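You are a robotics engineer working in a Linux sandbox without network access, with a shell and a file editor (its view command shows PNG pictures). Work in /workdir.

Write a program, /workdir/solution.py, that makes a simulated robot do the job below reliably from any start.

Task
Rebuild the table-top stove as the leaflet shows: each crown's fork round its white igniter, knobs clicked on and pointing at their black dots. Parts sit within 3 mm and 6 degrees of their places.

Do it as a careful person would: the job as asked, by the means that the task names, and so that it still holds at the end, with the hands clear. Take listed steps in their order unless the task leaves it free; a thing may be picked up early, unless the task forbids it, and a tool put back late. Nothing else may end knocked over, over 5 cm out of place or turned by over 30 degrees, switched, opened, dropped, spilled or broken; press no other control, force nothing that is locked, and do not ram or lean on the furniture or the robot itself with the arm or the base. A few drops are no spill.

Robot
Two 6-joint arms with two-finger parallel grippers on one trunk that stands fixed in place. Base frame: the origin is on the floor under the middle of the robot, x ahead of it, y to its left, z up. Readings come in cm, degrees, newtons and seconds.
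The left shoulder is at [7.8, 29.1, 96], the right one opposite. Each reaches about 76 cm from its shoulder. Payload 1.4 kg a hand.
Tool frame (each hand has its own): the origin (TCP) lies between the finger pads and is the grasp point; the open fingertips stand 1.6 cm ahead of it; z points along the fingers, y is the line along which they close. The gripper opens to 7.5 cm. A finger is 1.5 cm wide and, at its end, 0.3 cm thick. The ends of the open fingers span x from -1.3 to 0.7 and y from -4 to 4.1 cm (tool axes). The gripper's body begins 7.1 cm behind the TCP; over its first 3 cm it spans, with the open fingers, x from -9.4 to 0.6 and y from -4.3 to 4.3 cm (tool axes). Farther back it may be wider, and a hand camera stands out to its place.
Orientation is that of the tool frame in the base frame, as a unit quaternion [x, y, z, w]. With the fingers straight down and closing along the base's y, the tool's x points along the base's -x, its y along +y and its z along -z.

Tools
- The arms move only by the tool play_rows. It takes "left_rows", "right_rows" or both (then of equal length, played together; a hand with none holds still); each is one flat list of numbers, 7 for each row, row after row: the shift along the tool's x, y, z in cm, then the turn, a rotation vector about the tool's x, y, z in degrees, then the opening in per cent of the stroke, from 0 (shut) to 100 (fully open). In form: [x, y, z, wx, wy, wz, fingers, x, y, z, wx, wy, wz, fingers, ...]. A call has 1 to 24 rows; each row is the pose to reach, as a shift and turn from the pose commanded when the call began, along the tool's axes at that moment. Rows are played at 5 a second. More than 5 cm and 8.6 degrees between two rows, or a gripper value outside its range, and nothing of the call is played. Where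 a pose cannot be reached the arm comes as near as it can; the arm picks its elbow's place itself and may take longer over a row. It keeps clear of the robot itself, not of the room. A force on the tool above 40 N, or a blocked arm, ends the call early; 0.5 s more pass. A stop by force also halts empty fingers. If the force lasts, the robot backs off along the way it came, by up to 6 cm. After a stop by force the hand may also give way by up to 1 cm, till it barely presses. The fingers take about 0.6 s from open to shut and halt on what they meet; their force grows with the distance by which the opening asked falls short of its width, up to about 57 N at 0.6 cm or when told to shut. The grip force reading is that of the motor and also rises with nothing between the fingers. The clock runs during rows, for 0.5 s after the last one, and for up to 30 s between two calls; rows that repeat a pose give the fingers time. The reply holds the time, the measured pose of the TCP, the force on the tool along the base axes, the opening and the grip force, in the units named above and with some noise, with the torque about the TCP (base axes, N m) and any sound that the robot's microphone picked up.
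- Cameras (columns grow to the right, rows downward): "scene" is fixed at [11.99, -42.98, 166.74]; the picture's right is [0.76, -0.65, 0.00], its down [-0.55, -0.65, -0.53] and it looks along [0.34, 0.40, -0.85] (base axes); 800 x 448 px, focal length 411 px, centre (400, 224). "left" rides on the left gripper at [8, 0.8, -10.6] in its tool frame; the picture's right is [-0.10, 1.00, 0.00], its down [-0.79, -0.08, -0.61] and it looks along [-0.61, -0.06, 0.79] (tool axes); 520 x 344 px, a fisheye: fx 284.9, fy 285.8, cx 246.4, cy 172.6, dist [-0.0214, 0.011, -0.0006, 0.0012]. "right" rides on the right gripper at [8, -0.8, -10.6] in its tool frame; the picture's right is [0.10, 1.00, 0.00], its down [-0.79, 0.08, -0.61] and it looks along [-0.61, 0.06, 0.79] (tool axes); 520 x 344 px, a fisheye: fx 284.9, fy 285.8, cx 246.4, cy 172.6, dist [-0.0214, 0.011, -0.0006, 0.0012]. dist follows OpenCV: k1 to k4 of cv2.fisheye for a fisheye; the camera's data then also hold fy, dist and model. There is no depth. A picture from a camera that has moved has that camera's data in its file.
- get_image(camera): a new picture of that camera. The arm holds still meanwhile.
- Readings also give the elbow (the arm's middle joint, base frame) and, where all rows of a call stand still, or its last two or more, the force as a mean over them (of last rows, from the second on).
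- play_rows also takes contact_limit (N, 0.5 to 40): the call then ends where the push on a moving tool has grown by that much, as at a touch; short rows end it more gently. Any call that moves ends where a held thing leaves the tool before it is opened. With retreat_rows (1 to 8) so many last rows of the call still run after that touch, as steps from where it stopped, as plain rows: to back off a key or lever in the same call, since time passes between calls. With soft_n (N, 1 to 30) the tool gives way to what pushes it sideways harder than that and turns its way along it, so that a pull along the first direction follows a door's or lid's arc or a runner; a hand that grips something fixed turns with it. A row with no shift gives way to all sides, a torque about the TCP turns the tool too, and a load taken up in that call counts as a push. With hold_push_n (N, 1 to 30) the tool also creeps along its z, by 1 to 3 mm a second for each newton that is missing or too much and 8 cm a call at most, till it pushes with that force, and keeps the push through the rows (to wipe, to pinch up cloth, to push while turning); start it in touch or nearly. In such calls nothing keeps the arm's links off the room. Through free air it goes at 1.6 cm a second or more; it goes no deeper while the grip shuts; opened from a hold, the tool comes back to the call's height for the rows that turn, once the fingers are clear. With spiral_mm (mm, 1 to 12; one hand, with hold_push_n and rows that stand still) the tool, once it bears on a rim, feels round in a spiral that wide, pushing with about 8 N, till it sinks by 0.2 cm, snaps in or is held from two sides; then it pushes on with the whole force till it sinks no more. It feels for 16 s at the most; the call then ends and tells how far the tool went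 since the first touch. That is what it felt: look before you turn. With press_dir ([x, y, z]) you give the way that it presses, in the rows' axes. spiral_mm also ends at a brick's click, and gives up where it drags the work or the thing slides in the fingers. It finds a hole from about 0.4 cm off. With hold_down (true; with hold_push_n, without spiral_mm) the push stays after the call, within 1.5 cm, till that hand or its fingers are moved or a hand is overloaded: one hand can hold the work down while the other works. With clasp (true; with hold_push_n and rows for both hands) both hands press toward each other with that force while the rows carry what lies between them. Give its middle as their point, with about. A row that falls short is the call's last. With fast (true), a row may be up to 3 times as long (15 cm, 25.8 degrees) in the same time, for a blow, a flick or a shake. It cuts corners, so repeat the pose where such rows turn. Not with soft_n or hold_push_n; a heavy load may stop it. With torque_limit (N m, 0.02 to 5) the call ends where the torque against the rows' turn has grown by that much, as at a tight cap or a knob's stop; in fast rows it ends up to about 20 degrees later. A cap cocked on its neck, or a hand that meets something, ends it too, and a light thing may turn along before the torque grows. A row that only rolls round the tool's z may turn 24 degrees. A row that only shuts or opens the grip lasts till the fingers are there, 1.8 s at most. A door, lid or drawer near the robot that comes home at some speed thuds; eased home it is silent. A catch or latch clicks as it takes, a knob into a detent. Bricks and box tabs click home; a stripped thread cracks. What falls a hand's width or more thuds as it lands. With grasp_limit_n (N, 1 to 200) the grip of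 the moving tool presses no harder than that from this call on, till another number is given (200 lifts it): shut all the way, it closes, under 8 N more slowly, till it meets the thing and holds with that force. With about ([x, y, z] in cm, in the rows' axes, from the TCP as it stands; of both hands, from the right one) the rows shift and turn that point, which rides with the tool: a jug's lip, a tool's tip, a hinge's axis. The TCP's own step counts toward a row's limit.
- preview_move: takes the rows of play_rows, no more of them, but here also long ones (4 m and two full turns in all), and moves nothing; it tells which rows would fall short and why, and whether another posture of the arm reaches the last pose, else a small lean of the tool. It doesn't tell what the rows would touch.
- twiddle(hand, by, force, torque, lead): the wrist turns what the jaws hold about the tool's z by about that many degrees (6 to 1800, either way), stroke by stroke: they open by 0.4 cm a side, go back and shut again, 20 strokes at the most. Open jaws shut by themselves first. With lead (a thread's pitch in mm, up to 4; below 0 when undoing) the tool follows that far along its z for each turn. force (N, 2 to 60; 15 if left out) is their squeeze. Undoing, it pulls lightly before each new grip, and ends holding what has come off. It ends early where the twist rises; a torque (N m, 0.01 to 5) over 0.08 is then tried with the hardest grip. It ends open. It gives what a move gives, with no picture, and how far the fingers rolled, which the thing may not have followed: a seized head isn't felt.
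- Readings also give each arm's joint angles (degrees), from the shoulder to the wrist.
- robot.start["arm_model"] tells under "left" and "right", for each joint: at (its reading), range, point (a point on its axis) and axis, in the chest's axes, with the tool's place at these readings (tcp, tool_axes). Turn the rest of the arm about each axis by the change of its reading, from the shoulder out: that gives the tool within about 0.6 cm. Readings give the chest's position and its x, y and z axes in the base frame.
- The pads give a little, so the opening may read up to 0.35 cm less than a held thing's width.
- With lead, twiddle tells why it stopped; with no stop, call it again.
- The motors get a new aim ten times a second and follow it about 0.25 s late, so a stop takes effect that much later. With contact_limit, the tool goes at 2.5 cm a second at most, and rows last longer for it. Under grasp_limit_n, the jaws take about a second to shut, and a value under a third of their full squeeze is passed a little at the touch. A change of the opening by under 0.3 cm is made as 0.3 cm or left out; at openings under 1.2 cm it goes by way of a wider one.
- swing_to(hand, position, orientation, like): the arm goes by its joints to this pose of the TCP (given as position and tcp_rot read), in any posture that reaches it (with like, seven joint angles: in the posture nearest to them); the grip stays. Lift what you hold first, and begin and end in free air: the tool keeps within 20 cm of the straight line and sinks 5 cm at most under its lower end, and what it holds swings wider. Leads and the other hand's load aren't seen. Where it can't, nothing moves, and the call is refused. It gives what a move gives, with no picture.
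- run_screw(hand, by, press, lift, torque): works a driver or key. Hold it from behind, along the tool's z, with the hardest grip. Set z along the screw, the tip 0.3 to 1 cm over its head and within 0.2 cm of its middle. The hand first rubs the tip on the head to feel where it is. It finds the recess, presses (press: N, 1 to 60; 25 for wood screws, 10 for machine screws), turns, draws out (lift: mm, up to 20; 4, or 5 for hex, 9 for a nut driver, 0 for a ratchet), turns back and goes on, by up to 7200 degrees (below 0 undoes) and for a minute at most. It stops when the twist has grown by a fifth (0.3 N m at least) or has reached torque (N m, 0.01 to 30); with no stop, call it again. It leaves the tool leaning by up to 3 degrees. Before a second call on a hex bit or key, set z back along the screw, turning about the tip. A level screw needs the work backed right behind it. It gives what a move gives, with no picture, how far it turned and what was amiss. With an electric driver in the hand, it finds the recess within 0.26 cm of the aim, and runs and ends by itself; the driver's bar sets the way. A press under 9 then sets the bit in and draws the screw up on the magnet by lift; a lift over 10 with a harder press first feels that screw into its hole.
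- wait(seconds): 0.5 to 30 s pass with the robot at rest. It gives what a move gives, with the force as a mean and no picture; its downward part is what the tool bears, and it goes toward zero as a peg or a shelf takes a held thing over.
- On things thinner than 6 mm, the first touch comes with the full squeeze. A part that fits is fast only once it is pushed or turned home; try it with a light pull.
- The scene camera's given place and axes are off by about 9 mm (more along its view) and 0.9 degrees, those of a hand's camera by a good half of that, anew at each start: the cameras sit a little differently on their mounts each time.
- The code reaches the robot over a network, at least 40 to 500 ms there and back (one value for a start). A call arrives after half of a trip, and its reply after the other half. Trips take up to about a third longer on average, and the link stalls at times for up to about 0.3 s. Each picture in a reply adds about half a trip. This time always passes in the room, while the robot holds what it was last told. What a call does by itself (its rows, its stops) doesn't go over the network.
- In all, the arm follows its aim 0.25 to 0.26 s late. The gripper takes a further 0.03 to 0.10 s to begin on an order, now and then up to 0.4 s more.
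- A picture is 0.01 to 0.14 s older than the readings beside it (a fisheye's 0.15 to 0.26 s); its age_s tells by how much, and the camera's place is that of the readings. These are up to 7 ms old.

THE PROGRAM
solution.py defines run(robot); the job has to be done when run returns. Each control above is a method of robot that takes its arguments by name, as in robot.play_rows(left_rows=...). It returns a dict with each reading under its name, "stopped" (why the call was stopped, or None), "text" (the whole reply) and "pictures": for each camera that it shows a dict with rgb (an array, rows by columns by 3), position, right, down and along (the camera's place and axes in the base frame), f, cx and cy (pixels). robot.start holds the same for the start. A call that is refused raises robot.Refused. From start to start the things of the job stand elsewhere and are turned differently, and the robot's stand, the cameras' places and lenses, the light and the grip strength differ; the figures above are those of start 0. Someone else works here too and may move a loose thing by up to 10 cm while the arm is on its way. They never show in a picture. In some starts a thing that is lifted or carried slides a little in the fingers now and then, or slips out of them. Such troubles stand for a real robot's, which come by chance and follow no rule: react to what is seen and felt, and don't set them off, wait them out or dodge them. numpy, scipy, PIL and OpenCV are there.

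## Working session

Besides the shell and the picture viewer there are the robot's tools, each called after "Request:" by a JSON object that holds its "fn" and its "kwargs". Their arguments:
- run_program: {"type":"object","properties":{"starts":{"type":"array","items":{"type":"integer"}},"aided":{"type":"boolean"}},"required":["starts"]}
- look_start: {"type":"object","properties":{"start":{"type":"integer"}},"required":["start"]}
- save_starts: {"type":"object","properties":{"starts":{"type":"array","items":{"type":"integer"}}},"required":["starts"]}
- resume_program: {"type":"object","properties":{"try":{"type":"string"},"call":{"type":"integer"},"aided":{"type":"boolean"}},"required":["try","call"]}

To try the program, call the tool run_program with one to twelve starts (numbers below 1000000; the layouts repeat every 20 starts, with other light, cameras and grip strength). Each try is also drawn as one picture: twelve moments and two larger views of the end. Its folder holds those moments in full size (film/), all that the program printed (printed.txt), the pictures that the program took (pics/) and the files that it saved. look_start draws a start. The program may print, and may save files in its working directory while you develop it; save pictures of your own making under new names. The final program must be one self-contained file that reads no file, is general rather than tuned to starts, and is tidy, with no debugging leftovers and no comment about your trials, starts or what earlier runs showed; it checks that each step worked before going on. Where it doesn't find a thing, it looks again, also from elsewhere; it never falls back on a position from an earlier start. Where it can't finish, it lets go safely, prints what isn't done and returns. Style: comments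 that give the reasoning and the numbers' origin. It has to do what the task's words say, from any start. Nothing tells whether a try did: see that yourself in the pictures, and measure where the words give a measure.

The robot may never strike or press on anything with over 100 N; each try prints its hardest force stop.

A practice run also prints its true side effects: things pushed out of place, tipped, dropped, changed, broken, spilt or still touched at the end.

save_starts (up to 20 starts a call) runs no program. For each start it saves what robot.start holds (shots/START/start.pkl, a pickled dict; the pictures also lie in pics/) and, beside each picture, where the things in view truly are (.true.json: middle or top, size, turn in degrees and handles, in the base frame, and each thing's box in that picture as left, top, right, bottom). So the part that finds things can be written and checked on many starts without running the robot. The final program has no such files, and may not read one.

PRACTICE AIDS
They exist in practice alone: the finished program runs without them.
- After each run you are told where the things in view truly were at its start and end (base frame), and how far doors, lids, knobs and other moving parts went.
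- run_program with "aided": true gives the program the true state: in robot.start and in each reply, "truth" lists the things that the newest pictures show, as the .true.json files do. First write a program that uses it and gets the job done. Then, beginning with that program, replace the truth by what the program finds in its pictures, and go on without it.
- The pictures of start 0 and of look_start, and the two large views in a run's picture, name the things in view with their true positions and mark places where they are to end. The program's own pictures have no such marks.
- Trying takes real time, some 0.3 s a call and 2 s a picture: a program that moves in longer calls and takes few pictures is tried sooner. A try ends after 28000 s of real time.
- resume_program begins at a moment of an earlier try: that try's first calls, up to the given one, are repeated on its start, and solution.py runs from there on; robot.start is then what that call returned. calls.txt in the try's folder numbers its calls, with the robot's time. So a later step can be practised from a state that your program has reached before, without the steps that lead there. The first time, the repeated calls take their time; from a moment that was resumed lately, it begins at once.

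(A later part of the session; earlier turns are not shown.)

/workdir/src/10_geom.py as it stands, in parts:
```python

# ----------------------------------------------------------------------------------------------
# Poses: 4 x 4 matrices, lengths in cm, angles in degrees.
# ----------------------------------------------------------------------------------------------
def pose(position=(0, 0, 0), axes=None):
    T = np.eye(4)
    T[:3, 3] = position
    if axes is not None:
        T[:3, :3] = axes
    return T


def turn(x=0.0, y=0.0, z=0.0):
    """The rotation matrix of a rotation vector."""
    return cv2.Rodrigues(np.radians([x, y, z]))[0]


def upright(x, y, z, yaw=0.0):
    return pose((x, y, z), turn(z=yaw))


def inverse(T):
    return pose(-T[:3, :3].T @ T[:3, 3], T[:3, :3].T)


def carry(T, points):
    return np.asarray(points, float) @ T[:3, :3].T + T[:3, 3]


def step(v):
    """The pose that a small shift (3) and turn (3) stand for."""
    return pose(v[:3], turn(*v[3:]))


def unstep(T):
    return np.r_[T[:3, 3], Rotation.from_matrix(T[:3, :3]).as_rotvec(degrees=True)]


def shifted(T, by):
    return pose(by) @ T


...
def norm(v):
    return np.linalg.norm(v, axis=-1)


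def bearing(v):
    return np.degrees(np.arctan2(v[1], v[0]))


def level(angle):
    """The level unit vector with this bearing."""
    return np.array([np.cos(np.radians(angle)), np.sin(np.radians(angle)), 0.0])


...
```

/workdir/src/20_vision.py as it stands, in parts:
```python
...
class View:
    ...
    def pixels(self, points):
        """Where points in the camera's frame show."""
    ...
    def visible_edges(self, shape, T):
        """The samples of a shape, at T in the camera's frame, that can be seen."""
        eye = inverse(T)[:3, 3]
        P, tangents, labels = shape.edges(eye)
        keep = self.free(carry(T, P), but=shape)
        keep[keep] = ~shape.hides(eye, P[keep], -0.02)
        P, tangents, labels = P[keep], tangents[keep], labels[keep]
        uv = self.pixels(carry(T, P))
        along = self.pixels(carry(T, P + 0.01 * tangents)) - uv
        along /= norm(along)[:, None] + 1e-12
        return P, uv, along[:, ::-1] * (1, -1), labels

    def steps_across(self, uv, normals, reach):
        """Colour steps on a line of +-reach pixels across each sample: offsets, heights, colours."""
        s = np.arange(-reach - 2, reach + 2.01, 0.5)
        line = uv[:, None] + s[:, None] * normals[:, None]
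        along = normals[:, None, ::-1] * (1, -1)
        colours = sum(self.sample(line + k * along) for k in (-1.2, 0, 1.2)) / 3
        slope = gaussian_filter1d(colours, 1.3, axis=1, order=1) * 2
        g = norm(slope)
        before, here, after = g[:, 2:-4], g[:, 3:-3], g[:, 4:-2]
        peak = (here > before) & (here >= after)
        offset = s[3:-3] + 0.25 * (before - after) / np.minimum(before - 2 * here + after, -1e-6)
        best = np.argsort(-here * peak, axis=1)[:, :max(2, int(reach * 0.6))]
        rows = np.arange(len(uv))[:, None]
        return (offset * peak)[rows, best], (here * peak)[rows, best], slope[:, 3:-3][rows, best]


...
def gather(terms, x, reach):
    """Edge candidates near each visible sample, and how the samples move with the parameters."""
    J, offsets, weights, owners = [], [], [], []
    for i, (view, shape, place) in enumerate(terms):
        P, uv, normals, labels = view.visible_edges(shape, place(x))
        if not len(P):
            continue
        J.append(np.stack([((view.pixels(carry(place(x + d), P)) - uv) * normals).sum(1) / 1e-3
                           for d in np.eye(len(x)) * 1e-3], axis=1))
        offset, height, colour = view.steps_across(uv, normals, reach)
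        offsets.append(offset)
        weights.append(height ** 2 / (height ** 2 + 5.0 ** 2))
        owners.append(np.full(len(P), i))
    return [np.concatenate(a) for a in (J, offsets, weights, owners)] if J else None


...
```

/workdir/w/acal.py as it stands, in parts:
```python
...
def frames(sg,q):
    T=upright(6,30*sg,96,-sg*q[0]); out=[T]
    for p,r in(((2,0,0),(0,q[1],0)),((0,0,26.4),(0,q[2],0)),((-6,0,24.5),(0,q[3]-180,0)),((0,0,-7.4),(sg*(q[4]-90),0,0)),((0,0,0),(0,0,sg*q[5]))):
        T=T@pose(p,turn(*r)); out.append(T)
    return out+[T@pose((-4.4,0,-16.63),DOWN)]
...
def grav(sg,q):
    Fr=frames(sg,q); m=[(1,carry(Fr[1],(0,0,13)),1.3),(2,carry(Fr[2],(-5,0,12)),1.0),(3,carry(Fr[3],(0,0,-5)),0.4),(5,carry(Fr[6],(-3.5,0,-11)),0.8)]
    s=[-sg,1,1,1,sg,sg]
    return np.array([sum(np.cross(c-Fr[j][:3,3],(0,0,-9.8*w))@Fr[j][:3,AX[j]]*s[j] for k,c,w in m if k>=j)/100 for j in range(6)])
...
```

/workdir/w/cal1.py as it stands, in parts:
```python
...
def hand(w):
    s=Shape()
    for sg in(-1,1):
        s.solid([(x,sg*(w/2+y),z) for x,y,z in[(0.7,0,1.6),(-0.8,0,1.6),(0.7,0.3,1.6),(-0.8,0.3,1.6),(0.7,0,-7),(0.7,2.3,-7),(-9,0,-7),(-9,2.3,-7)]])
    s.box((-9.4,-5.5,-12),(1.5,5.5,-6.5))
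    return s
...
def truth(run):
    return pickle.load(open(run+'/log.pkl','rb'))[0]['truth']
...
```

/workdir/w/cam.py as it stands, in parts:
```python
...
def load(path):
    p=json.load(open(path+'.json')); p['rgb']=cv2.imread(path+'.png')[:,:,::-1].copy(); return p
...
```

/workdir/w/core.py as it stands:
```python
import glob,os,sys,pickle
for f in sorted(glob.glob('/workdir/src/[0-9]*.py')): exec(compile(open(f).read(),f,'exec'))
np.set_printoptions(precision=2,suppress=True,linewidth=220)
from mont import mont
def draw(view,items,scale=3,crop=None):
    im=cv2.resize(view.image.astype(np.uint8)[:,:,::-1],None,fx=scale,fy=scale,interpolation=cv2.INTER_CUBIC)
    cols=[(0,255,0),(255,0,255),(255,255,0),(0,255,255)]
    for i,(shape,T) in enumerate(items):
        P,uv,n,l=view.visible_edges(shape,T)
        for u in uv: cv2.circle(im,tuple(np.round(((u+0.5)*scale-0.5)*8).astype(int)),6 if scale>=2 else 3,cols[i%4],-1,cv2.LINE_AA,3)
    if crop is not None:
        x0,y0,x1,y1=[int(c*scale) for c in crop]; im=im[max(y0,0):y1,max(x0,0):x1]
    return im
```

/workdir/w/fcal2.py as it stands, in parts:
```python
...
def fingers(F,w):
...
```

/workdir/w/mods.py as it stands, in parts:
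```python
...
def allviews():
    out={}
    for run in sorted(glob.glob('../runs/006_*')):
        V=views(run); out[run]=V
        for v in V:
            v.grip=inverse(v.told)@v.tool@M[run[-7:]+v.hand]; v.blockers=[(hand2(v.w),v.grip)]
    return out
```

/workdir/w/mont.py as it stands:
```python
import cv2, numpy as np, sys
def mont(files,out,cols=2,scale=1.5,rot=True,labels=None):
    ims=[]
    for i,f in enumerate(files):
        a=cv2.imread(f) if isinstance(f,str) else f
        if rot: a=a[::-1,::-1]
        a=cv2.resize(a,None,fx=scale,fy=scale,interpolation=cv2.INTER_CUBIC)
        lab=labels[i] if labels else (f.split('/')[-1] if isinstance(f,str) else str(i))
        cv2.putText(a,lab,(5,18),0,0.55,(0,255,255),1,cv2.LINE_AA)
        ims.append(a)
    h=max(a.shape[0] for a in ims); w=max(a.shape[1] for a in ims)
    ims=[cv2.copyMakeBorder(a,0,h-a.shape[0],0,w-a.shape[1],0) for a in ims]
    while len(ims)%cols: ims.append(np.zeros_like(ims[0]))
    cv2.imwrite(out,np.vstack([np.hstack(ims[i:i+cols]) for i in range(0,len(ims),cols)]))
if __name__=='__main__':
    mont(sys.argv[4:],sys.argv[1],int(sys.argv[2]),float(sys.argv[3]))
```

View /workdir/w/a.png

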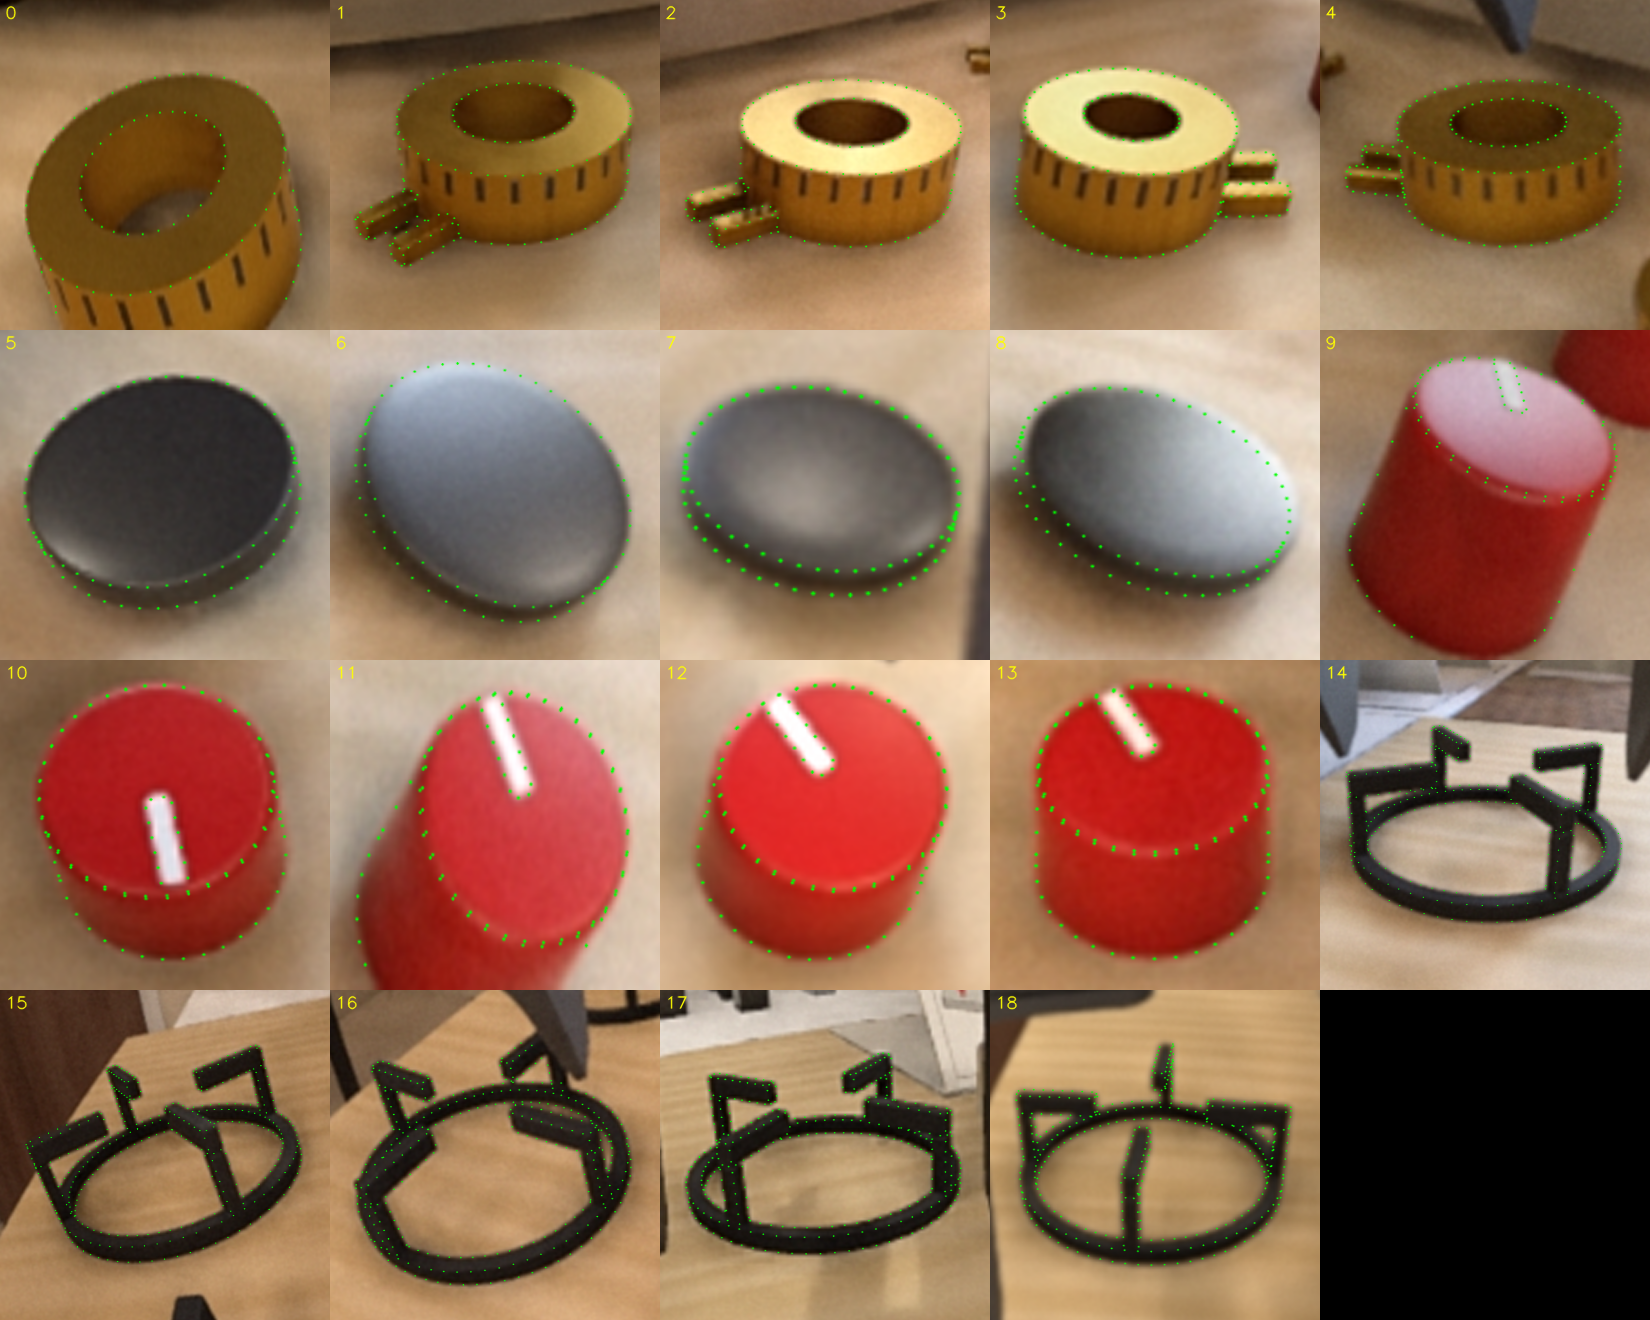

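```bash
cd /workdir/w && cat > acal2.py <<'E'
from mods import *
G4,Ts=pickle.load(open('g4.pkl','rb'))
src=open('acal.py').read(); exec(src[src.index('DOWN='):src.index('D=[]')])
D=[]
for run,V in allviews().items():
    t=truth(run)[0]
    for h,sg in(('left',1),('right',-1)):
        rows=[]
        for i,v in enumerate(V):
            T,sup,cnt=Ts[run,v.hand,v.tag]
            if v.hand!=h or cnt<380 or v.w<2: continue
            v.blockers=[]; m=fit([(v,fingers(F,v.w),lambda x:step(np.r_[0,0,0,x])@v.grip)],np.array([.3,.3,.3]),4,5)
            q=np.delete(v.q,2)
            rows.append(dict(q=q,g=grav(sg,q),stove=inverse(v.grip)@T@pose((.146,0,0)),stove2=inverse(step(np.r_[0,0,0,m.x])@v.grip)@T@pose((.146,0,0)),tool=v.tool,tag=v.tag,dq=q-np.delete(V[i-1].q,2),jit=m.x))
        D.append(dict(name=run[-7:]+h,sg=sg,rows=rows,S=t))
pickle.dump(D,open('D.pkl','wb'))
E
cat > acal3.py <<'E'
from core import *
src=open('acal.py').read(); exec(src[src.index('DOWN='):src.index('D=[]')])
D=pickle.load(open('D.pkl','rb'))
def solve(key,glob,loc,sd=np.array([.08,.08,.08,.2,.2,.2]),show=False):
    # linear model: tool error = Jq (off + feats) + mount - stove
    A=[];b=[];ng=1+sum(len(g[1]) for g in glob); nl=12+6*len(loc)
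    for i,d in enumerate(D):
        S=upright(*d['S']['centre'][:2],78.7,d['S']['yaw']+90)
        for r in d['rows']:
            T0=frames(d['sg'],r['q'])[-1]; Tt=S@inverse(r[key])
            e=unstep(inverse(r['tool'])@Tt)
            J=np.stack([unstep(inverse(T0)@frames(d['sg'],r['q']+k*1e-2)[-1])/1e-2 for k in np.eye(6)],1)
            if 'off' in d: e=unstep(inverse(r['tool']@inverse(T0)@frames(d['sg'],r['q']+d['off'])[-1])@Tt)+J@d['off']
            a=np.zeros((6,ng+nl*len(D))); a[:3,0]=-Tt[2,:3]; k=1
            for f,s in glob: a[:,k:k+len(s)]=f(r,J,d); k+=len(s)
            o=ng+nl*i; a[:,o:o+6]=J; a[:,o+6:o+12]=np.eye(6)
            for j,(f,s) in enumerate(loc): a[:,o+12+6*j:o+18+6*j]=f(r,J,d)
            A.append(a/sd[:,None]); b.append(e/sd)
    A=np.vstack(A); b=np.concatenate(b); w=np.ones(len(b))
    pr=np.r_[1,np.concatenate([s for f,s in glob]+[[]]),np.tile(np.r_[[3]*6,MS,np.concatenate([s for f,s in loc]+[[]])],len(D))]
    for it in range(8):
        x=np.linalg.solve((A.T*w)@A+np.diag(1/pr**2),(A.T*w)@b); r=b-A@x; w=np.repeat(1/(1+(r.reshape(-1,6)**2).mean(1)/4),6)
    r=r.reshape(-1,6)*sd
    for i,d in enumerate(D): d['off']=x[ng+nl*i:ng+nl*i+6]
    print(key,'glob',x[:ng],'mad',np.median(np.abs(r),0)*1.48,'rms',r.std(0))
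    if show:
        for i,d in enumerate(D): print('  ',d['name'],x[ng+nl*i:ng+nl*(i+1)])
    return r
gr=(lambda r,J,d:J*r['g'],[1]*6); bk=(lambda r,J,d:J*np.sign(r['dq']),[1]*6); mt=(lambda r,J,d:np.eye(6),[.5]*3+[1]*3)
MS=[1e-3]*6
solve('stove',[],[]); solve('stove',[],[]); solve('stove2',[],[],show=True)
solve('stove',[gr],[]);solve('stove',[gr,bk],[]);solve('stove',[gr,bk,mt],[])
MS=[.1]*3+[.4]*3
solve('stove',[gr,bk,mt],[],show=True); solve('stove2',[gr,bk,mt],[])
r=solve('stove',[gr,bk,mt],[(lambda r,J,d:J*(r['q']-(15,40,80,50,90,0))/50,[.5]*6)],show=True)
E
python3 acal2.py && python3 acal3.py
```

```text
stove glob [-0.3] mad [0.16 0.16 0.1  0.22 0.29 0.17] rms [0.18 0.2  0.19 0.26 0.26 0.16]
stove glob [-0.3] mad [0.15 0.16 0.1  0.22 0.29 0.18] rms [0.18 0.2  0.19 0.26 0.26 0.16]
stove2 glob [-0.29] mad [0.16 0.15 0.09 0.25 0.3  0.19] rms [0.17 0.2  0.19 0.28 0.27 0.18]
   _start1left [ 1.29 -2.19  3.85 -3.79  2.47  3.06  0.    0.   -0.   -0.   -0.   -0.  ]
   _start1right [ 0.38  0.22  0.16  0.59  1.32  0.4  -0.    0.   -0.    0.   -0.   -0.  ]
   start13left [-0.08 -1.16  2.14 -2.   -0.04  0.55  0.    0.   -0.    0.   -0.   -0.  ]
   start13right [-0.11 -0.58  1.4  -0.85 -0.54  0.16  0.    0.   -0.   -0.   -0.   -0.  ]
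   _start2left [-0.71 -0.15  0.56 -0.09 -1.66 -1.18  0.    0.   -0.   -0.   -0.   -0.  ]
   _start2right [ 0.62 -0.21  0.85 -0.19  2.12  3.27  0.    0.   -0.    0.   -0.   -0.  ]
   _start4left [ 0.41 -1.58  2.61 -2.18  0.91  1.07  0.   -0.   -0.   -0.   -0.    0.  ]
   _start4right [ 0.64 -1.09  2.08 -2.24  0.37 -4.74  0.    0.   -0.    0.   -0.   -0.  ]
   _start7left [-0.35  1.56 -1.99  2.39  0.34  1.38 -0.    0.   -0.    0.   -0.   -0.  ]
   _start7right [-0.68  0.88 -0.94  1.79 -1.42 -0.76 -0.    0.   -0.    0.   -0.   -0.  ]
   _start9left [ 1.31 -2.51  4.52 -4.3   3.42  4.22  0.   -0.   -0.   -0.   -0.    0.  ]
   _start9right [ 0.01 -1.96  3.91 -2.7  -0.26 -0.69  0.    0.   -0.    0.   -0.   -0.  ]
stove glob [-0.03  0.    0.12 -0.08  0.7  -1.27 -0.03] mad [0.13 0.17 0.08 0.22 0.36 0.15] rms [0.13 0.21 0.14 0.27 0.34 0.15]
stove glob [-0.08  0.    0.13 -0.09  0.73  0.11 -0.03 -0.04 -0.05 -0.02  0.04  0.05 -0.  ] mad [0.13 0.16 0.07 0.22 0.35 0.14] rms [0.13 0.21 0.14 0.27 0.33 0.15]
stove glob [ 0.08  0.    0.05 -0.11  0.37 -0.38 -0.03 -0.11 -0.02 -0.01  0.05 -0.01 -0.03  0.16  0.07 -0.46  0.12 -0.42 -0.65] mad [0.11 0.12 0.07 0.18 0.22 0.13] rms [0.12 0.19 0.11 0.22 0.25 0.14]
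stove glob [-0.02  0.    0.06 -0.13  0.43 -0.45 -0.03 -0.1  -0.02 -0.01  0.05  0.   -0.03  0.17  0.07 -0.38  0.12 -0.41 -0.64] mad [0.08 0.1  0.06 0.17 0.18 0.13] rms [0.1  0.15 0.08 0.2  0.24 0.13]
   _start1left [ 1.24 -1.42  1.98 -2.58  2.29  2.42  0.26 -0.04 -0.04 -0.23  0.04  0.01]
   _start1right [ 0.08 -0.    0.31  0.91  0.99  0.84 -0.28  0.07  0.07  0.08 -0.02 -0.07]
   start13left [ 0.07 -0.81  1.17 -1.13  0.13 -0.    0.02  0.01  0.02  0.13 -0.06 -0.02]
   start13right [-0.33 -0.11  0.17  0.27 -0.63  0.61  0.04  0.01  0.   -0.15 -0.17 -0.01]
   _start2left [-0.6   0.12 -0.06  0.38 -1.67 -1.72 -0.05  0.01 -0.03 -0.14  0.16  0.01]
   _start2right [ 0.23 -0.07  0.28  0.54  1.55  3.58 -0.1   0.05  0.05  0.22 -0.1   0.01]
   _start4left [ 0.14 -0.91  1.23 -1.21  0.53  0.42  0.15 -0.15 -0.07 -0.33 -0.09  0.18]
   _start4right [ 0.21 -0.4   0.76 -1.13 -0.25 -4.36  0.05  0.03 -0.1   0.33 -0.26 -0.11]
   _start7left [ 0.01  1.1  -1.49  2.33  0.64  0.9  -0.35  0.12  0.1   0.09  0.3  -0.16]
   _start7right [-0.98  0.34 -0.4   1.65 -1.9  -0.37 -0.22  0.05  0.11  0.24  0.34 -0.07]
   _start9left [ 1.11 -1.27  1.69 -2.39  3.06  3.56  0.26 -0.17 -0.09 -0.42 -0.2   0.15]
   _start9right [-0.35 -1.08  1.69 -1.31 -0.8  -0.34  0.23  0.01 -0.03  0.2  -0.01 -0.02]
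stove2 glob [ 0.03  0.    0.06 -0.14  0.32 -0.63 -0.03 -0.1  -0.01 -0.01  0.06  0.01 -0.02  0.17  0.07 -0.42  0.15 -0.35 -0.65] mad [0.08 0.1  0.06 0.17 0.18 0.18] rms [0.1  0.15 0.08 0.21 0.25 0.16]
stove glob [-0.1   0.    0.05 -0.16  0.64 -0.09 -0.03 -0.1  -0.02 -0.01  0.03 -0.01 -0.04  0.18  0.06 -0.35  0.13 -0.46 -0.63] mad [0.08 0.07 0.06 0.18 0.18 0.16] rms [0.09 0.1  0.08 0.2  0.23 0.15]
   _start1left [ 1.12 -1.53  2.46 -2.61  2.25  2.39  0.11 -0.07 -0.01 -0.25 -0.14  0.05  0.4   0.15 -0.19  0.27 -0.41  0.33]
   _start1right [ 0.13  0.3   0.07  0.81  1.02  0.9  -0.14  0.02  0.02  0.04  0.11 -0.01 -0.49 -0.27  0.09  0.02  0.4  -0.32]
   start13left [ 0.03 -0.79  1.48 -1.28  0.04 -0.05 -0.01  0.02  0.03  0.07 -0.05 -0.02  0.3   0.05 -0.11  0.15  0.25  0.15]
   start13right [-0.31  0.1   0.15  0.32 -0.6   0.61  0.03  0.02 -0.04 -0.19 -0.26 -0.01 -0.07 -0.26 -0.05  0.17 -0.17  0.08]
   _start2left [-0.56  0.27 -0.04  0.3  -1.65 -1.71 -0.    0.05 -0.05 -0.14  0.2  -0.04 -0.32 -0.07 -0.04  0.06 -0.02 -0.  ]
   _start2right [ 0.34  0.2   0.14  0.5   1.6   3.63 -0.02  0.03 -0.    0.18 -0.09  0.03 -0.32 -0.24  0.02  0.11  0.04 -0.14]
   _start4left [ 0.1  -0.89  1.51 -1.26  0.51  0.4   0.09 -0.16 -0.05 -0.34 -0.17  0.19  0.16  0.07 -0.03  0.19 -0.07  0.24]
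   _start4right [ 0.2  -0.38  0.97 -1.2  -0.27 -4.35  0.02  0.04 -0.08  0.34 -0.25 -0.13  0.06  0.09 -0.    0.12 -0.09 -0.02]
   _start7left [ 0.12  1.24 -1.35  2.06  0.79  0.99 -0.22  0.15  0.05  0.21  0.55 -0.2  -0.62  0.07  0.53  0.17  0.22 -0.33]
   _start7right [-0.98  0.58 -0.46  1.56 -1.82 -0.31 -0.11  0.05  0.06  0.16  0.48 -0.07 -0.63  0.19  0.43  0.23  0.1  -0.24]
   _start9left [ 0.98 -1.47  2.27 -2.53  2.97  3.53  0.15 -0.2  -0.06 -0.46 -0.35  0.19  0.39  0.19  0.12  0.19 -0.04  0.41]
   _start9right [-0.36 -1.54  2.34 -1.49 -1.02 -0.4   0.12  0.06  0.12  0.4  -0.1  -0.08  0.47  0.27 -0.23 -0.13 -0.31  0.15]
```

```bash
cd /workdir && cat > src/00_head.py <<'E'
import itertools

import cv2
import numpy as np
from scipy.ndimage import gaussian_filter1d
from scipy.spatial import ConvexHull
from scipy.spatial.transform import Rotation
E
python3 - <<'E'
s=open('/workdir/src/10_geom.py').read()
a=s.index("# ----------------------------------------------------------------------------------------------\n# Shapes")
s=s[:a]+'''def unit(v):
    return v / (norm(v)[..., None] + 1e-12)


# ----------------------------------------------------------------------------------------------
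# Shapes: the edges that a camera sees of a thing, and convex solids for what the thing hides.
# ----------------------------------------------------------------------------------------------

class Shape:
    def __init__(self):
        self.solids, self.walls = [], []
        self.points, self.tangents = np.zeros((2, 0, 3))

    def solid(self, corners):
        corners = np.asarray(corners, float)
        planes = ConvexHull(corners).equations
        planes = planes[np.unique(planes.round(4) + 0.0, axis=0, return_index=True)[1]]
        middle = corners.mean(0)
        self.solids.append((planes, middle, norm(corners - middle).max()))

    def add(self, points, tangents):
        self.points, self.tangents = np.vstack([self.points, points]), np.vstack([self.tangents, tangents])

    def line(self, a, b, count):
        a, b = np.asarray(a, float), np.asarray(b, float)
        self.add(a + (np.arange(count)[:, None] + 0.5) / count * (b - a), np.tile(unit(b - a), (count, 1)))

    def path(self, corners, count):
        for a, b in zip(corners, corners[1:]):
            self.line(a, b, count)

    def circle(self, x, y, z, radius, count):
        a = (np.arange(count) + 0.5) * 2 * np.pi / count
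        self.add(np.c_[x + radius * np.cos(a), y + radius * np.sin(a), np.full(count, z)],
                 np.c_[-np.sin(a), np.cos(a), 0 * a])

    def box(self, low, high, counts=(0, 0, 0), yaw=0.0):
        """A box, with so many samples on its edges along x, y and z."""
        picks = np.array(list(itertools.product((0, 1), repeat=3)))
        corners = np.where(picks, high, low) @ turn(z=yaw).T
        self.solid(corners)
        for i, j in itertools.combinations(range(8), 2):
            differs = np.flatnonzero(picks[i] != picks[j])
            if len(differs) == 1 and counts[differs[0]]:
                self.line(corners[i], corners[j], counts[differs[0]])

    def lathe(self, x, y, profile, counts, wall=True):
        """A convex solid of revolution from its (radius, height) corners, with samples on each."""
        self.solid([(x, y, z) + r * level(a) for r, z in profile for a in np.arange(16) * 22.5])
        for (r, z), count in zip(profile, counts):
            if count:
                self.circle(x, y, z, r, count)
        if wall:
            self.walls.append((x, y, *profile[0], *profile[1]))

    def edges(self, eye):
        """Points and tangents of all creases, and of the round walls' outlines as seen from eye."""
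        points, tangents = [self.points], [self.tangents]
        share = np.array([[0.15], [0.38], [0.62], [0.85]])
        for x, y, r0, z0, r1, z1 in self.walls:
            away = eye[:2] - (x, y)
            radius = r0 + (r1 - r0) * (eye[2] - z0) / (z1 - z0)
            half = np.degrees(np.arccos(np.clip(radius / (norm(away) + 1e-9), -1, 1)))
            for side in (-1, 1):
                out = level(bearing(away) + side * half)
                a, b = (x, y, z0) + r0 * out, (x, y, z1) + r1 * out
                points.append(a + share * (b - a))
                tangents.append(np.tile(unit(b - a), (4, 1)))
        return np.vstack(points), np.vstack(tangents)

    def hides(self, eye, points, grow):
        """Which points have one of the solids, grown by so much, between them and the eye."""
        hidden = np.zeros(len(points), bool)
        rays = eye - points
        ways = unit(rays)
        for planes, middle, radius in self.solids:
            near = np.flatnonzero((eye - middle) @ (eye - middle) - (ways @ (eye - middle)) ** 2
                                  < (radius + 2 * abs(grow)) ** 2)
            if len(near):
                outside = points[near] @ planes[:, :3].T + planes[:, 3] - grow
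                rate = rays[near] @ planes[:, :3].T
                crossing = -outside / np.where(np.abs(rate) < 1e-9, 1e-9, rate)
                enters = np.where(rate < -1e-9, crossing, 0).max(1)
                leaves = np.where(rate < -1e-9, 1, crossing).min(1)
                hidden[near] |= np.maximum(enters, 0) < np.minimum(leaves, 1)
        return hidden
'''
open('/workdir/w/old_10_geom.py','w').write(open('/workdir/src/10_geom.py').read())
open('/workdir/w/old_20_vision.py','w').write(open('/workdir/src/20_vision.py').read())
open('/workdir/src/10_geom.py','w').write(s)
v=open('/workdir/src/20_vision.py').read()
v=v.replace("P, tangents, labels = shape.edges(eye)","P, tangents = shape.edges(eye)").replace("P, tangents, labels = P[keep], tangents[keep], labels[keep]","P, tangents = P[keep], tangents[keep]")
v=v.replace("""        along = self.pixels(carry(T, P + 0.01 * tangents)) - uv
        along /= norm(along)[:, None] + 1e-12
        return P, uv, along[:, ::-1] * (1, -1), labels""","""        along = unit(self.pixels(carry(T, P + 0.01 * tangents)) - uv)
        return P, uv, along[:, ::-1] * (1, -1)""")
v=v.replace("P, uv, normals, labels = view","P, uv, normals = view").replace("offset, height, colour = view","offset, height = view").replace(", (here * peak)[rows, best], slope[:, 3:-3][rows, best]",", (here * peak)[rows, best]").replace("offsets, heights, colours.","offsets and heights.")
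open('/workdir/src/20_vision.py','w').write(v)
E
sed -i 's/P,uv,n,l=view.visible_edges/P,uv,n=view.visible_edges/' w/core.py
cat > src/15_models.py <<'E'


# ----------------------------------------------------------------------------------------------
# The stove, its parts and the hand. The sizes are measured from close-up pictures.
# The stove's frame lies in the middle of its top, x away from the knobs, y towards the large
# burner. A part's frame lies in the middle of its foot and has the stove's axes when it is home.
# ----------------------------------------------------------------------------------------------

STOVE_HEIGHT = 4.75                   # of its top over the table
STATIONS = (14.0, -14.0, 0.0)         # y of the large, the medium and the small burner
BURNER_X, SPINDLE_X = 3.0, -7.6
PLATE_TOP, CROWN_HEIGHT, SPIGOT = 0.57, 1.6, 0.53
CROWN_RADII = (2.79, 2.34, 1.89)


def stove_shape():
    s = Shape()
    s.box((-10.85, -21.3, -3.85), (10.55, 21.3, 0))
    # The rounded rim shines differently from each side, so it gets few samples.
    s.path([(-10.85, -21.33, 0), (10.55, -21.33, 0), (10.55, 21.33, 0), (-10.85, 21.33, 0), (-10.85, -21.33, 0)], 22)
    s.path([(10.6, -21.43, -3.83), (-10.95, -21.43, -3.83), (-10.95, 21.43, -3.83), (10.6, 21.43, -3.83)], 22)
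    for y, boss, igniter in zip(STATIONS, (1.535, 1.19, 0.83), (3.55, 3.05, 2.6)):
        s.lathe(BURNER_X, y, [(5.33, 0), (5.33, 0.37), (5.1, PLATE_TOP)], (64, 64, 64), wall=False)
        s.lathe(BURNER_X, y, [(boss, PLATE_TOP), (boss, 1.2), (boss - 0.12, 1.35)], (24, 24, 24))
        s.circle(BURNER_X, y, 1.35, 0.23, 8)
        s.lathe(BURNER_X - igniter, y, [(0.2, PLATE_TOP), (0.2, 1.8)], ())
        s.circle(-5.0, y, 0, 0.245, 12)
        s.lathe(SPINDLE_X, y, [(1.19, 0), (1.19, 0.18)], (0, 28), wall=False)
        s.lathe(SPINDLE_X, y, [(0.275, 0.18), (0.275, 1.26), (0.175, 1.36)], (0, 0, 8))
        for tip, foot, aside, half in ((-7.13, -7.89, 2.68, 0.3), (-9.0, -9.59, 1.9, 0.23), (-9.78, -10.29, 0, 0.17)):
            flame = [(tip, y + aside, 0), (foot, y + aside + half, 0), (foot, y + aside - half, 0)]
            s.path(flame + flame[:1], 3)
    return s


def crown_shape(radius, hole):
    s = Shape()
    s.lathe(0, 0, [(radius, 0), (radius, CROWN_HEIGHT - 0.01)], (48, 48))
    s.circle(0, 0, CROWN_HEIGHT - 0.01, hole, 32)
    for y in (-0.735, 0.365):
        s.box((-radius - 1.19, y, 0), (-radius + 0.1, y + 0.37, 0.42), (5, 2, 2))
    return s


def disc_shape(radius):
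    s = Shape()
    s.lathe(0, 0, [(radius, SPIGOT), (radius, 1.0), (0.7 * radius, 1.1), (0.1, 1.2)], (48, 48))
    return s


def support_shape():
    s = Shape()
    for a in range(0, 360, 15):
        s.solid([r * level(b) + (0, 0, z) for b in (a, a + 15) for r in (5.45, 6.1) for z in (0, 0.71)])
    for radius, z in itertools.product((5.4, 6.1), (0, 0.71)):
        s.circle(0, 0, z, radius, 72)
    for yaw in (45, 135, 225, 315):
        s.box((5.49, -0.3, 0.71), (6.07, 0.3, 3.3), (0, 0, 6), yaw)
        s.box((2.46, -0.3, 3.3), (6.07, 0.3, 4.2), (8, 2, 2), yaw)
    return s


def knob_shape():
    s = Shape()
    s.lathe(0, 0, [(1.745, 0), (1.585, 2.37)], (36, 48))
    s.line((0.19, -0.175, 2.4), (0.19, 0.175, 2.4), 2)
    for y in (-0.175, 0.175):
        s.line((0.19, y, 2.4), (1.5, y, 2.4), 8)
    return s


def finger_outlines(width):
    """The fingers' outer front edges, tips and inner back edges, in the tool's frame."""
    s = Shape()
    for side in (-1, 1):
        def at(corners):
            return [(x, side * (width / 2 + y), z) for x, y, z in corners]
        s.path(at([(0.65, 0.215, 1.6), (0.5, 0.54, 0.4), (0.465, 0.745, -0.7), (0.5, 1.435, -2.5),
                   (0.42, 2.285, -4.3), (0.755, 2.34, -5.6)]), 8)
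        s.path(at([(0.65, 0.04, 1.6), (0.65, 0.16, 1.6)]), 3)
        if width > 2:
            s.path(at([(-0.745, 0, 1.6), (-1.77, 0, 0.5), (-3.0, 0.09, -0.8), (-4.28, 0.175, -2.2)]), 8)
    return s


# Cuts through a finger from its tip back: z, x of its back edge, thickness at its front edge.
FINGER_CUTS = ((1.6, -0.75, 0.25), (-0.7, -3.0, 0.75), (-4.3, -6.8, 2.3), (-7.0, -9.4, 2.4))


def hand_shape(width):
    s = Shape()
    for side, cuts in itertools.product((-1, 1), zip(FINGER_CUTS, FINGER_CUTS[1:])):
        s.solid([(x, side * (width / 2 + y), z) for z, back, thick in cuts
                 for x, y in ((0.6, 0), (0.6, thick), (back, 0), (back, 0.3))])
    s.box((-9.4, -6.2, -12), (0.9, 6.2, -5.9))
    return s


STOVE = stove_shape()
E
cat > src/30_kin.py <<'E'


# ----------------------------------------------------------------------------------------------
# The arm's geometry, from robot.start["arm_model"]: a turret, three parallel pitch joints, a
# sideways wrist joint and a roll. side is 1 for the left arm and -1 for its mirror image.
# ----------------------------------------------------------------------------------------------

DOWN = np.diag([-1.0, 1.0, -1.0])
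UPPER_ARM, FOREARM, WRIST = 26.4, np.array([-6.0, 0.0, 24.5]), 7.4
WRIST_TO_TCP = np.array([4.4, 0.0, 16.63])
STRAIGHT = np.degrees(np.arctan2(-FOREARM[0], FOREARM[2]))  # the elbow's reading when it is straight
LOWEST, HIGHEST = np.array([[-148, -88, STRAIGHT, -88, 2, -118], [173, 118, 175, 88, 178, 118]])


def turret(side):
    return np.array([6.0, 30.0 * side, 96.0])


def leaning(heading, tilt):
    """Tool axes with the fingers tilted from straight down towards this heading, the camera behind."""
    return turn(z=heading) @ turn(y=-tilt) @ DOWN


def forward(side, q):
    T = upright(*turret(side), -side * q[0])
    for link, joint in (((2, 0, 0), turn(y=q[1])), ((0, 0, UPPER_ARM), turn(y=q[2])), (FOREARM, turn(y=q[3] - 180)),
                        ((0, 0, -WRIST), turn(x=side * (q[4] - 90)) @ turn(z=side * q[5]) @ DOWN)):
        T = T @ pose(link, joint)
    return T @ pose(WRIST_TO_TCP)


def joints_for(side, T):
    """The elbow-up joint angles for poses T (..., 4, 4), and how many cm of reach are left over."""
    wrist = T[..., :3, 3] - T[..., :3, :3] @ WRIST_TO_TCP - turret(side)
    azimuth = np.arctan2(wrist[..., 1], wrist[..., 0])
    c, s = np.cos(azimuth)[..., None], np.sin(azimuth)[..., None]
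    R = T[..., :3, :3] @ DOWN
    x, y, z = c * R[..., 0, :] + s * R[..., 1, :], c * R[..., 1, :] - s * R[..., 0, :], R[..., 2, :]
    pitch, sideways = np.arctan2(x[..., 2], z[..., 2]), np.arcsin(np.clip(-y[..., 2], -1, 1))
    out = norm(wrist[..., :2]) - 2 + WRIST * np.sin(pitch)
    up = wrist[..., 2] + WRIST * np.cos(pitch)
    span, forearm = np.hypot(out, up), norm(FOREARM)
    bend = np.arccos(np.clip((span ** 2 - UPPER_ARM ** 2 - forearm ** 2) / (2 * UPPER_ARM * forearm), -1, 1))
    shoulder = np.arctan2(out, up) - np.arctan2(forearm * np.sin(bend), UPPER_ARM + forearm * np.cos(bend))
    elbow = bend + np.radians(STRAIGHT)
    q = np.stack([-side * azimuth, shoulder, elbow, pitch + np.pi - shoulder - elbow, np.pi / 2 + side * sideways,
                  side * np.arctan2(y[..., 0], y[..., 1])], axis=-1)
    return np.degrees(q), UPPER_ARM + forearm - span


def jacobian(side, q):
    """Shift (cm) and turn (degrees) of the tool along its own axes for a degree of each joint."""
    back = inverse(forward(side, q))
    return np.stack([unstep(back @ forward(side, q + d)) for d in np.eye(6) * 0.01], axis=1) / 0.01
E
cd w && cat > t2.py <<'E'
from core import *
L=[e for e in pickle.load(open('../runs/006_start7/log.pkl','rb')) if 'cp' in e]
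out=[]
for e in L:
    h=e['hand']; sg=1 if h=='left' else -1; r=e['r']; T=pose(r[h+'_position'],Rotation.from_quat(r[h+'_tcp_rot']).as_matrix())
    q,sp=joints_for(sg,T); qr=np.delete(r[h+'_joint angles'],2); c,_=joints_for(sg,pose(e['cp'],e['cR']))
    J=jacobian(sg,q); W=np.r_[T[:3,:3].T@r[h+'_ft_force']/100*180/np.pi,T[:3,:3].T@r[h+'_ft_torque']]
    out.append(np.r_[q-qr,unstep(inverse(T)@forward(sg,q)),c-q,J.T@W])
out=np.array(out); print(np.abs(out[:,:12]).max(0)); print('lag mean',out[:,12:18].mean(0),'sd',out[:,12:18].std(0)); print('tau mean',out[:,18:].mean(0),out[:,18:].std(0))
for j in range(6): print(j,np.polyfit(np.radians(out[:,12+j]),out[:,18+j],1),np.corrcoef(out[:,12+j],out[:,18+j])[0,1])
L=[e for r in('004','005') for e in pickle.load(open(f'../runs/{r}_start0/log.pkl','rb')) if 'cp' in e]
for e in L:
    h=e['hand']; sg=1 if h=='left' else -1; r=e['r']; T=pose(r[h+'_position'],Rotation.from_quat(r[h+'_tcp_rot']).as_matrix())
    if norm(np.array(r[h+'_ft_force']))<7: continue
    q,sp=joints_for(sg,T); c,_=joints_for(sg,pose(e['cp'],e['cR']))
    J=jacobian(sg,q); W=np.r_[T[:3,:3].T@r[h+'_ft_force']/100*180/np.pi,T[:3,:3].T@r[h+'_ft_torque']]
    print(e['tag'],r[h+'_ft_force'],c-q,J.T@W)
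E
python3 t2.py | head -24
```

```text
[0.1  0.27 0.67 0.4  0.17 0.1  0.   0.   0.   0.   0.   0.  ]
lag mean [  2.76   4.9  -15.23  10.51   0.83   2.52] sd [1.56 4.47 8.42 4.38 0.87 1.5 ]
tau mean [ 0.03  0.16  0.22  0.19 -0.01 -0.  ] [0.26 0.47 0.66 0.51 0.09 0.05]
0 [ 1.52 -0.04] 0.15722895620257252
1 [ 1.97 -0.01] 0.3285438147028351
2 [-1.62 -0.21] -0.3629933738530429
3 [ 2.46 -0.27] 0.36721930071014514
4 [-0.33 -0.  ] -0.058643219562664106
5 [-0.04  0.  ] -0.01879811297373995
press [-1.6, 0.4, 8.7] [-0.02  1.74  1.3  -2.49  0.02 -0.16] [ 0.15 -4.25 -2.11 -0.1  -0.02 -0.01]
press [-1.8, 0.8, 7.9] [-0.01  1.97  1.5  -2.82 -0.01 -0.14] [-0.02 -3.78 -1.77  0.02  0.03 -0.01]
press [-2.5, 0.9, 9.3] [-0.    2.33  1.46 -2.99  0.07 -0.15] [ 0.1  -4.39 -1.97  0.11  0.01 -0.03]
press [-2.8, 1.3, 10.2] [-0.01  2.74  1.31 -3.11  0.04 -0.12] [-0.03 -4.81 -2.13  0.13  0.1  -0.08]
press [-3.2, 0.1, 10.9] [-0.03  3.03  1.41 -3.44 -0.13 -0.22] [ 0.6  -5.14 -2.33  0.11 -0.16  0.06]
press [-3.9, 1.9, 10.6] [-0.01  3.53  1.02 -3.02 -0.02 -0.2 ] [-0.14 -4.78 -1.83  0.43  0.07 -0.02]
```

```bash
cd /workdir && cat > w/e5.py <<'E'
import pickle
LOG=[]
class A:
    def __init__(s,robot,n):
        s.robot=robot; s.n=n; s.side=1 if n=='left' else -1; s.take(robot.start); s.aim=s.q.copy(); s.op=100
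    def take(s,r,tag=''):
        n=s.n; s.r=r; s.T=pose(r[n+'_position'],Rotation.from_quat(r[n+'_tcp_rot']).as_matrix()); q=np.delete(r[n+'_joint angles'],2)
        J=jacobian(s.side,q)[:3]; e=unstep(inverse(forward(s.side,q))@s.T)[:3]; s.q=q+J.T@np.linalg.solve(J@J.T+0.02*np.eye(3),e)
        if tag: LOG.append(dict(tag=tag,hand=n,aim=s.aim.copy(),q=s.q.copy(),T=s.T,r={k:v for k,v in r.items() if k!='pictures'}))
    def swing(s,T):
        s.aim=joints_for(s.side,T)[0]; s.take(s.robot.swing_to(hand=s.n,position=T[:3,3].tolist(),orientation=Rotation.from_matrix(T[:3,:3]).as_quat().tolist()),'swing')
    def play(s,qs,tag='play',**kw):
        b=inverse(forward(s.side,s.aim)); rows=[float(x) for q in qs for x in(*unstep(b@forward(s.side,q)),s.op)]
        r=s.robot.play_rows(**{s.n+'_rows':rows},**kw); s.aim=np.array(qs[-1]); s.take(r,tag)
        if r['stopped']: print(tag,r['stopped'])
    def go(s,T,n=4,tag='go'):
        q=joints_for(s.side,T)[0]; s.play([s.aim+(q-s.aim)*f for f in np.arange(1,n+1)/n],tag)
    def pic(s,tag):
        LOG.append(dict(tag=tag,hand=s.n,pic=s.robot.get_image(camera=s.n)['pictures'][s.n],T=s.T,r={k:v for k,v in s.r.items() if k!='pictures'}))
def run(robot):
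    try: main(robot)
    finally: pickle.dump(LOG,open('log.pkl','wb'))
def main(robot):
    L=A(robot,'left'); R=A(robot,'right'); R.swing(pose((28,-40,100),leaning(0,0)))
    x,y=robot.start['truth'][0]['centre'][:2]
    L.swing(pose((40,20,90),leaning(60,0))); L.go(pose((40,20,90),leaning(-80,0)),20)
    for i,t in enumerate((0,0,0.5,3)):
        if t: L.take(robot.wait(seconds=t),'wait')
        L.pic(f'jit{i}')
    L.go(pose((40,20,90),leaning(60,0)),20); L.take(robot.wait(seconds=2),'wait'); L.pic('jit4')
    T0=pose((62,14,86),leaning(-16,36)); L.go(T0,20); rng=np.random.default_rng(0)
    for ax in range(3):
        for d in (0.1,0.2,0.3,0.5,0.8,0.7,0.6,0.5,0.3,0,-0.4,-0.2,0):
            L.go(shifted(T0,np.eye(3)[ax]*d),1,f'step{ax} {d}')
    L.take(robot.wait(seconds=3),'creep')
    q0=joints_for(1,T0)[0]
    for k in range(6):
        L.go(shifted(T0,rng.normal(size=3)*1.0*(1,1,1)-(0.5,0,0)),3); L.go(T0,3,'plain')
    for amp in(0.6,1.2):
      for k in range(5):
        L.go(shifted(T0,rng.normal(size=3)*1.0-(0.5,0,0)),3); L.go(T0,3)
        L.play([q0+np.array([.6,.8,.8,1,1,1])*amp*(1-i/12)*(1 if i//2%2 else -1) for i in range(13)],f'dither{amp}')
    for k in range(4):
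        L.go(shifted(T0,rng.normal(size=3)*1.0-(0.5,0,0)),3); L.go(shifted(T0,(0,0,2)),3); L.go(T0,5,'above')
    # press on the stove top with shut fingers
    L.op=0; T1=pose((x-3,y+7,80.8),leaning(-20,30)); L.go(shifted(T1,(0,0,4)),8); L.go(T1,6); L.go(shifted(T1,(0,0,-1.2)),4,'touch')
    q1=L.aim.copy(); J=jacobian(1,L.q)[:3]; K=np.array([80,80,80,10,10,10.])
    for Fw in((0,0,-4),(0,0,-8),(0,0,-14),(0,0,-20),(3,0,-20),(-3,0,-20),(0,3,-20),(0,-3,-20),(0,0,-20),(0,0,-28),(0,0,-10),(0,0,0)):
        q=q1+np.degrees((J.T@L.T[:3,:3].T@Fw)*1.8/np.pi/K); L.play([L.aim+(q-L.aim)*f for f in(.25,.5,.75,1,1,1)],f'press{Fw}')
    L.go(shifted(T1,(0,0,5)),6)
E
cat src/*.py w/e5.py > solution.py
```

```text
(no output)
```

Request:
{"fn": "run_program", "kwargs": {"starts": [0], "aided": true}}

```text
start 0: the program ran to its end; ended at 172 s after 123 calls; force stops 0; side effects: none; picture: runs/007_start0/film.png
truly, at the start (base frame, cm): table-top stove middle [60.2, 2.3, 77.4], turned -90.0 degrees; large burner crown middle [42.0, 14.1, 74.8], turned -141.0 degrees; large burner disc middle [56.8, -27.7, 74.6], turned -79.0 degrees; pan support middle [63.3, 34.8, 76.1], turned 157.0 degrees; small burner crown middle [40.8, -2.6, 74.8], turned 164.0 degrees; small burner disc middle [54.3, -35.8, 74.6], turned 89.0 degrees; pan support middle [72.9, -30.4, 76.1], turned -98.0 degrees; medium burner crown middle [43.7, 5.0, 74.8], turned 89.0 degrees; medium burner disc middle [43.0, -26.6, 74.6], turned -151.0 degrees; pan support middle [46.4, 37.1, 76.1], turned -97.0 degrees; red stove knob middle [41.0, 23.2, 75.2], turned -104.0 degrees; red stove knob middle [40.6, -10.1, 75.2], turned -109.0 degrees; red stove knob middle [42.5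, -16.7, 75.2], turned -49.0 degrees
truly, at the end (base frame, cm): table-top stove middle [60.2, 2.3, 77.4], turned -90.0 degrees; large burner crown middle [42.0, 14.1, 74.8], turned -141.0 degrees; large burner disc middle [56.8, -27.7, 74.6], turned -79.0 degrees; pan support middle [63.3, 34.8, 76.1], turned 157.0 degrees; small burner crown middle [40.8, -2.6, 74.8], turned 164.0 degrees; small burner disc middle [54.3, -35.8, 74.6], turned 89.0 degrees; pan support middle [72.9, -30.4, 76.1], turned -98.0 degrees; medium burner crown middle [43.7, 5.0, 74.8], turned 89.0 degrees; medium burner disc middle [43.0, -26.6, 74.6], turned -151.0 degrees; pan support middle [46.4, 37.1, 76.1], turned -97.0 degrees; red stove knob middle [41.0, 23.2, 75.2], turned -104.0 degrees; red stove knob middle [40.6, -10.1, 75.2], turned -109.0 degrees; red stove knob middle [42.5, -16.7, 75.2], turned -49.0 degrees; leaflet middle [83.1, 1.2, 87.3], turned -91.0 degrees
```

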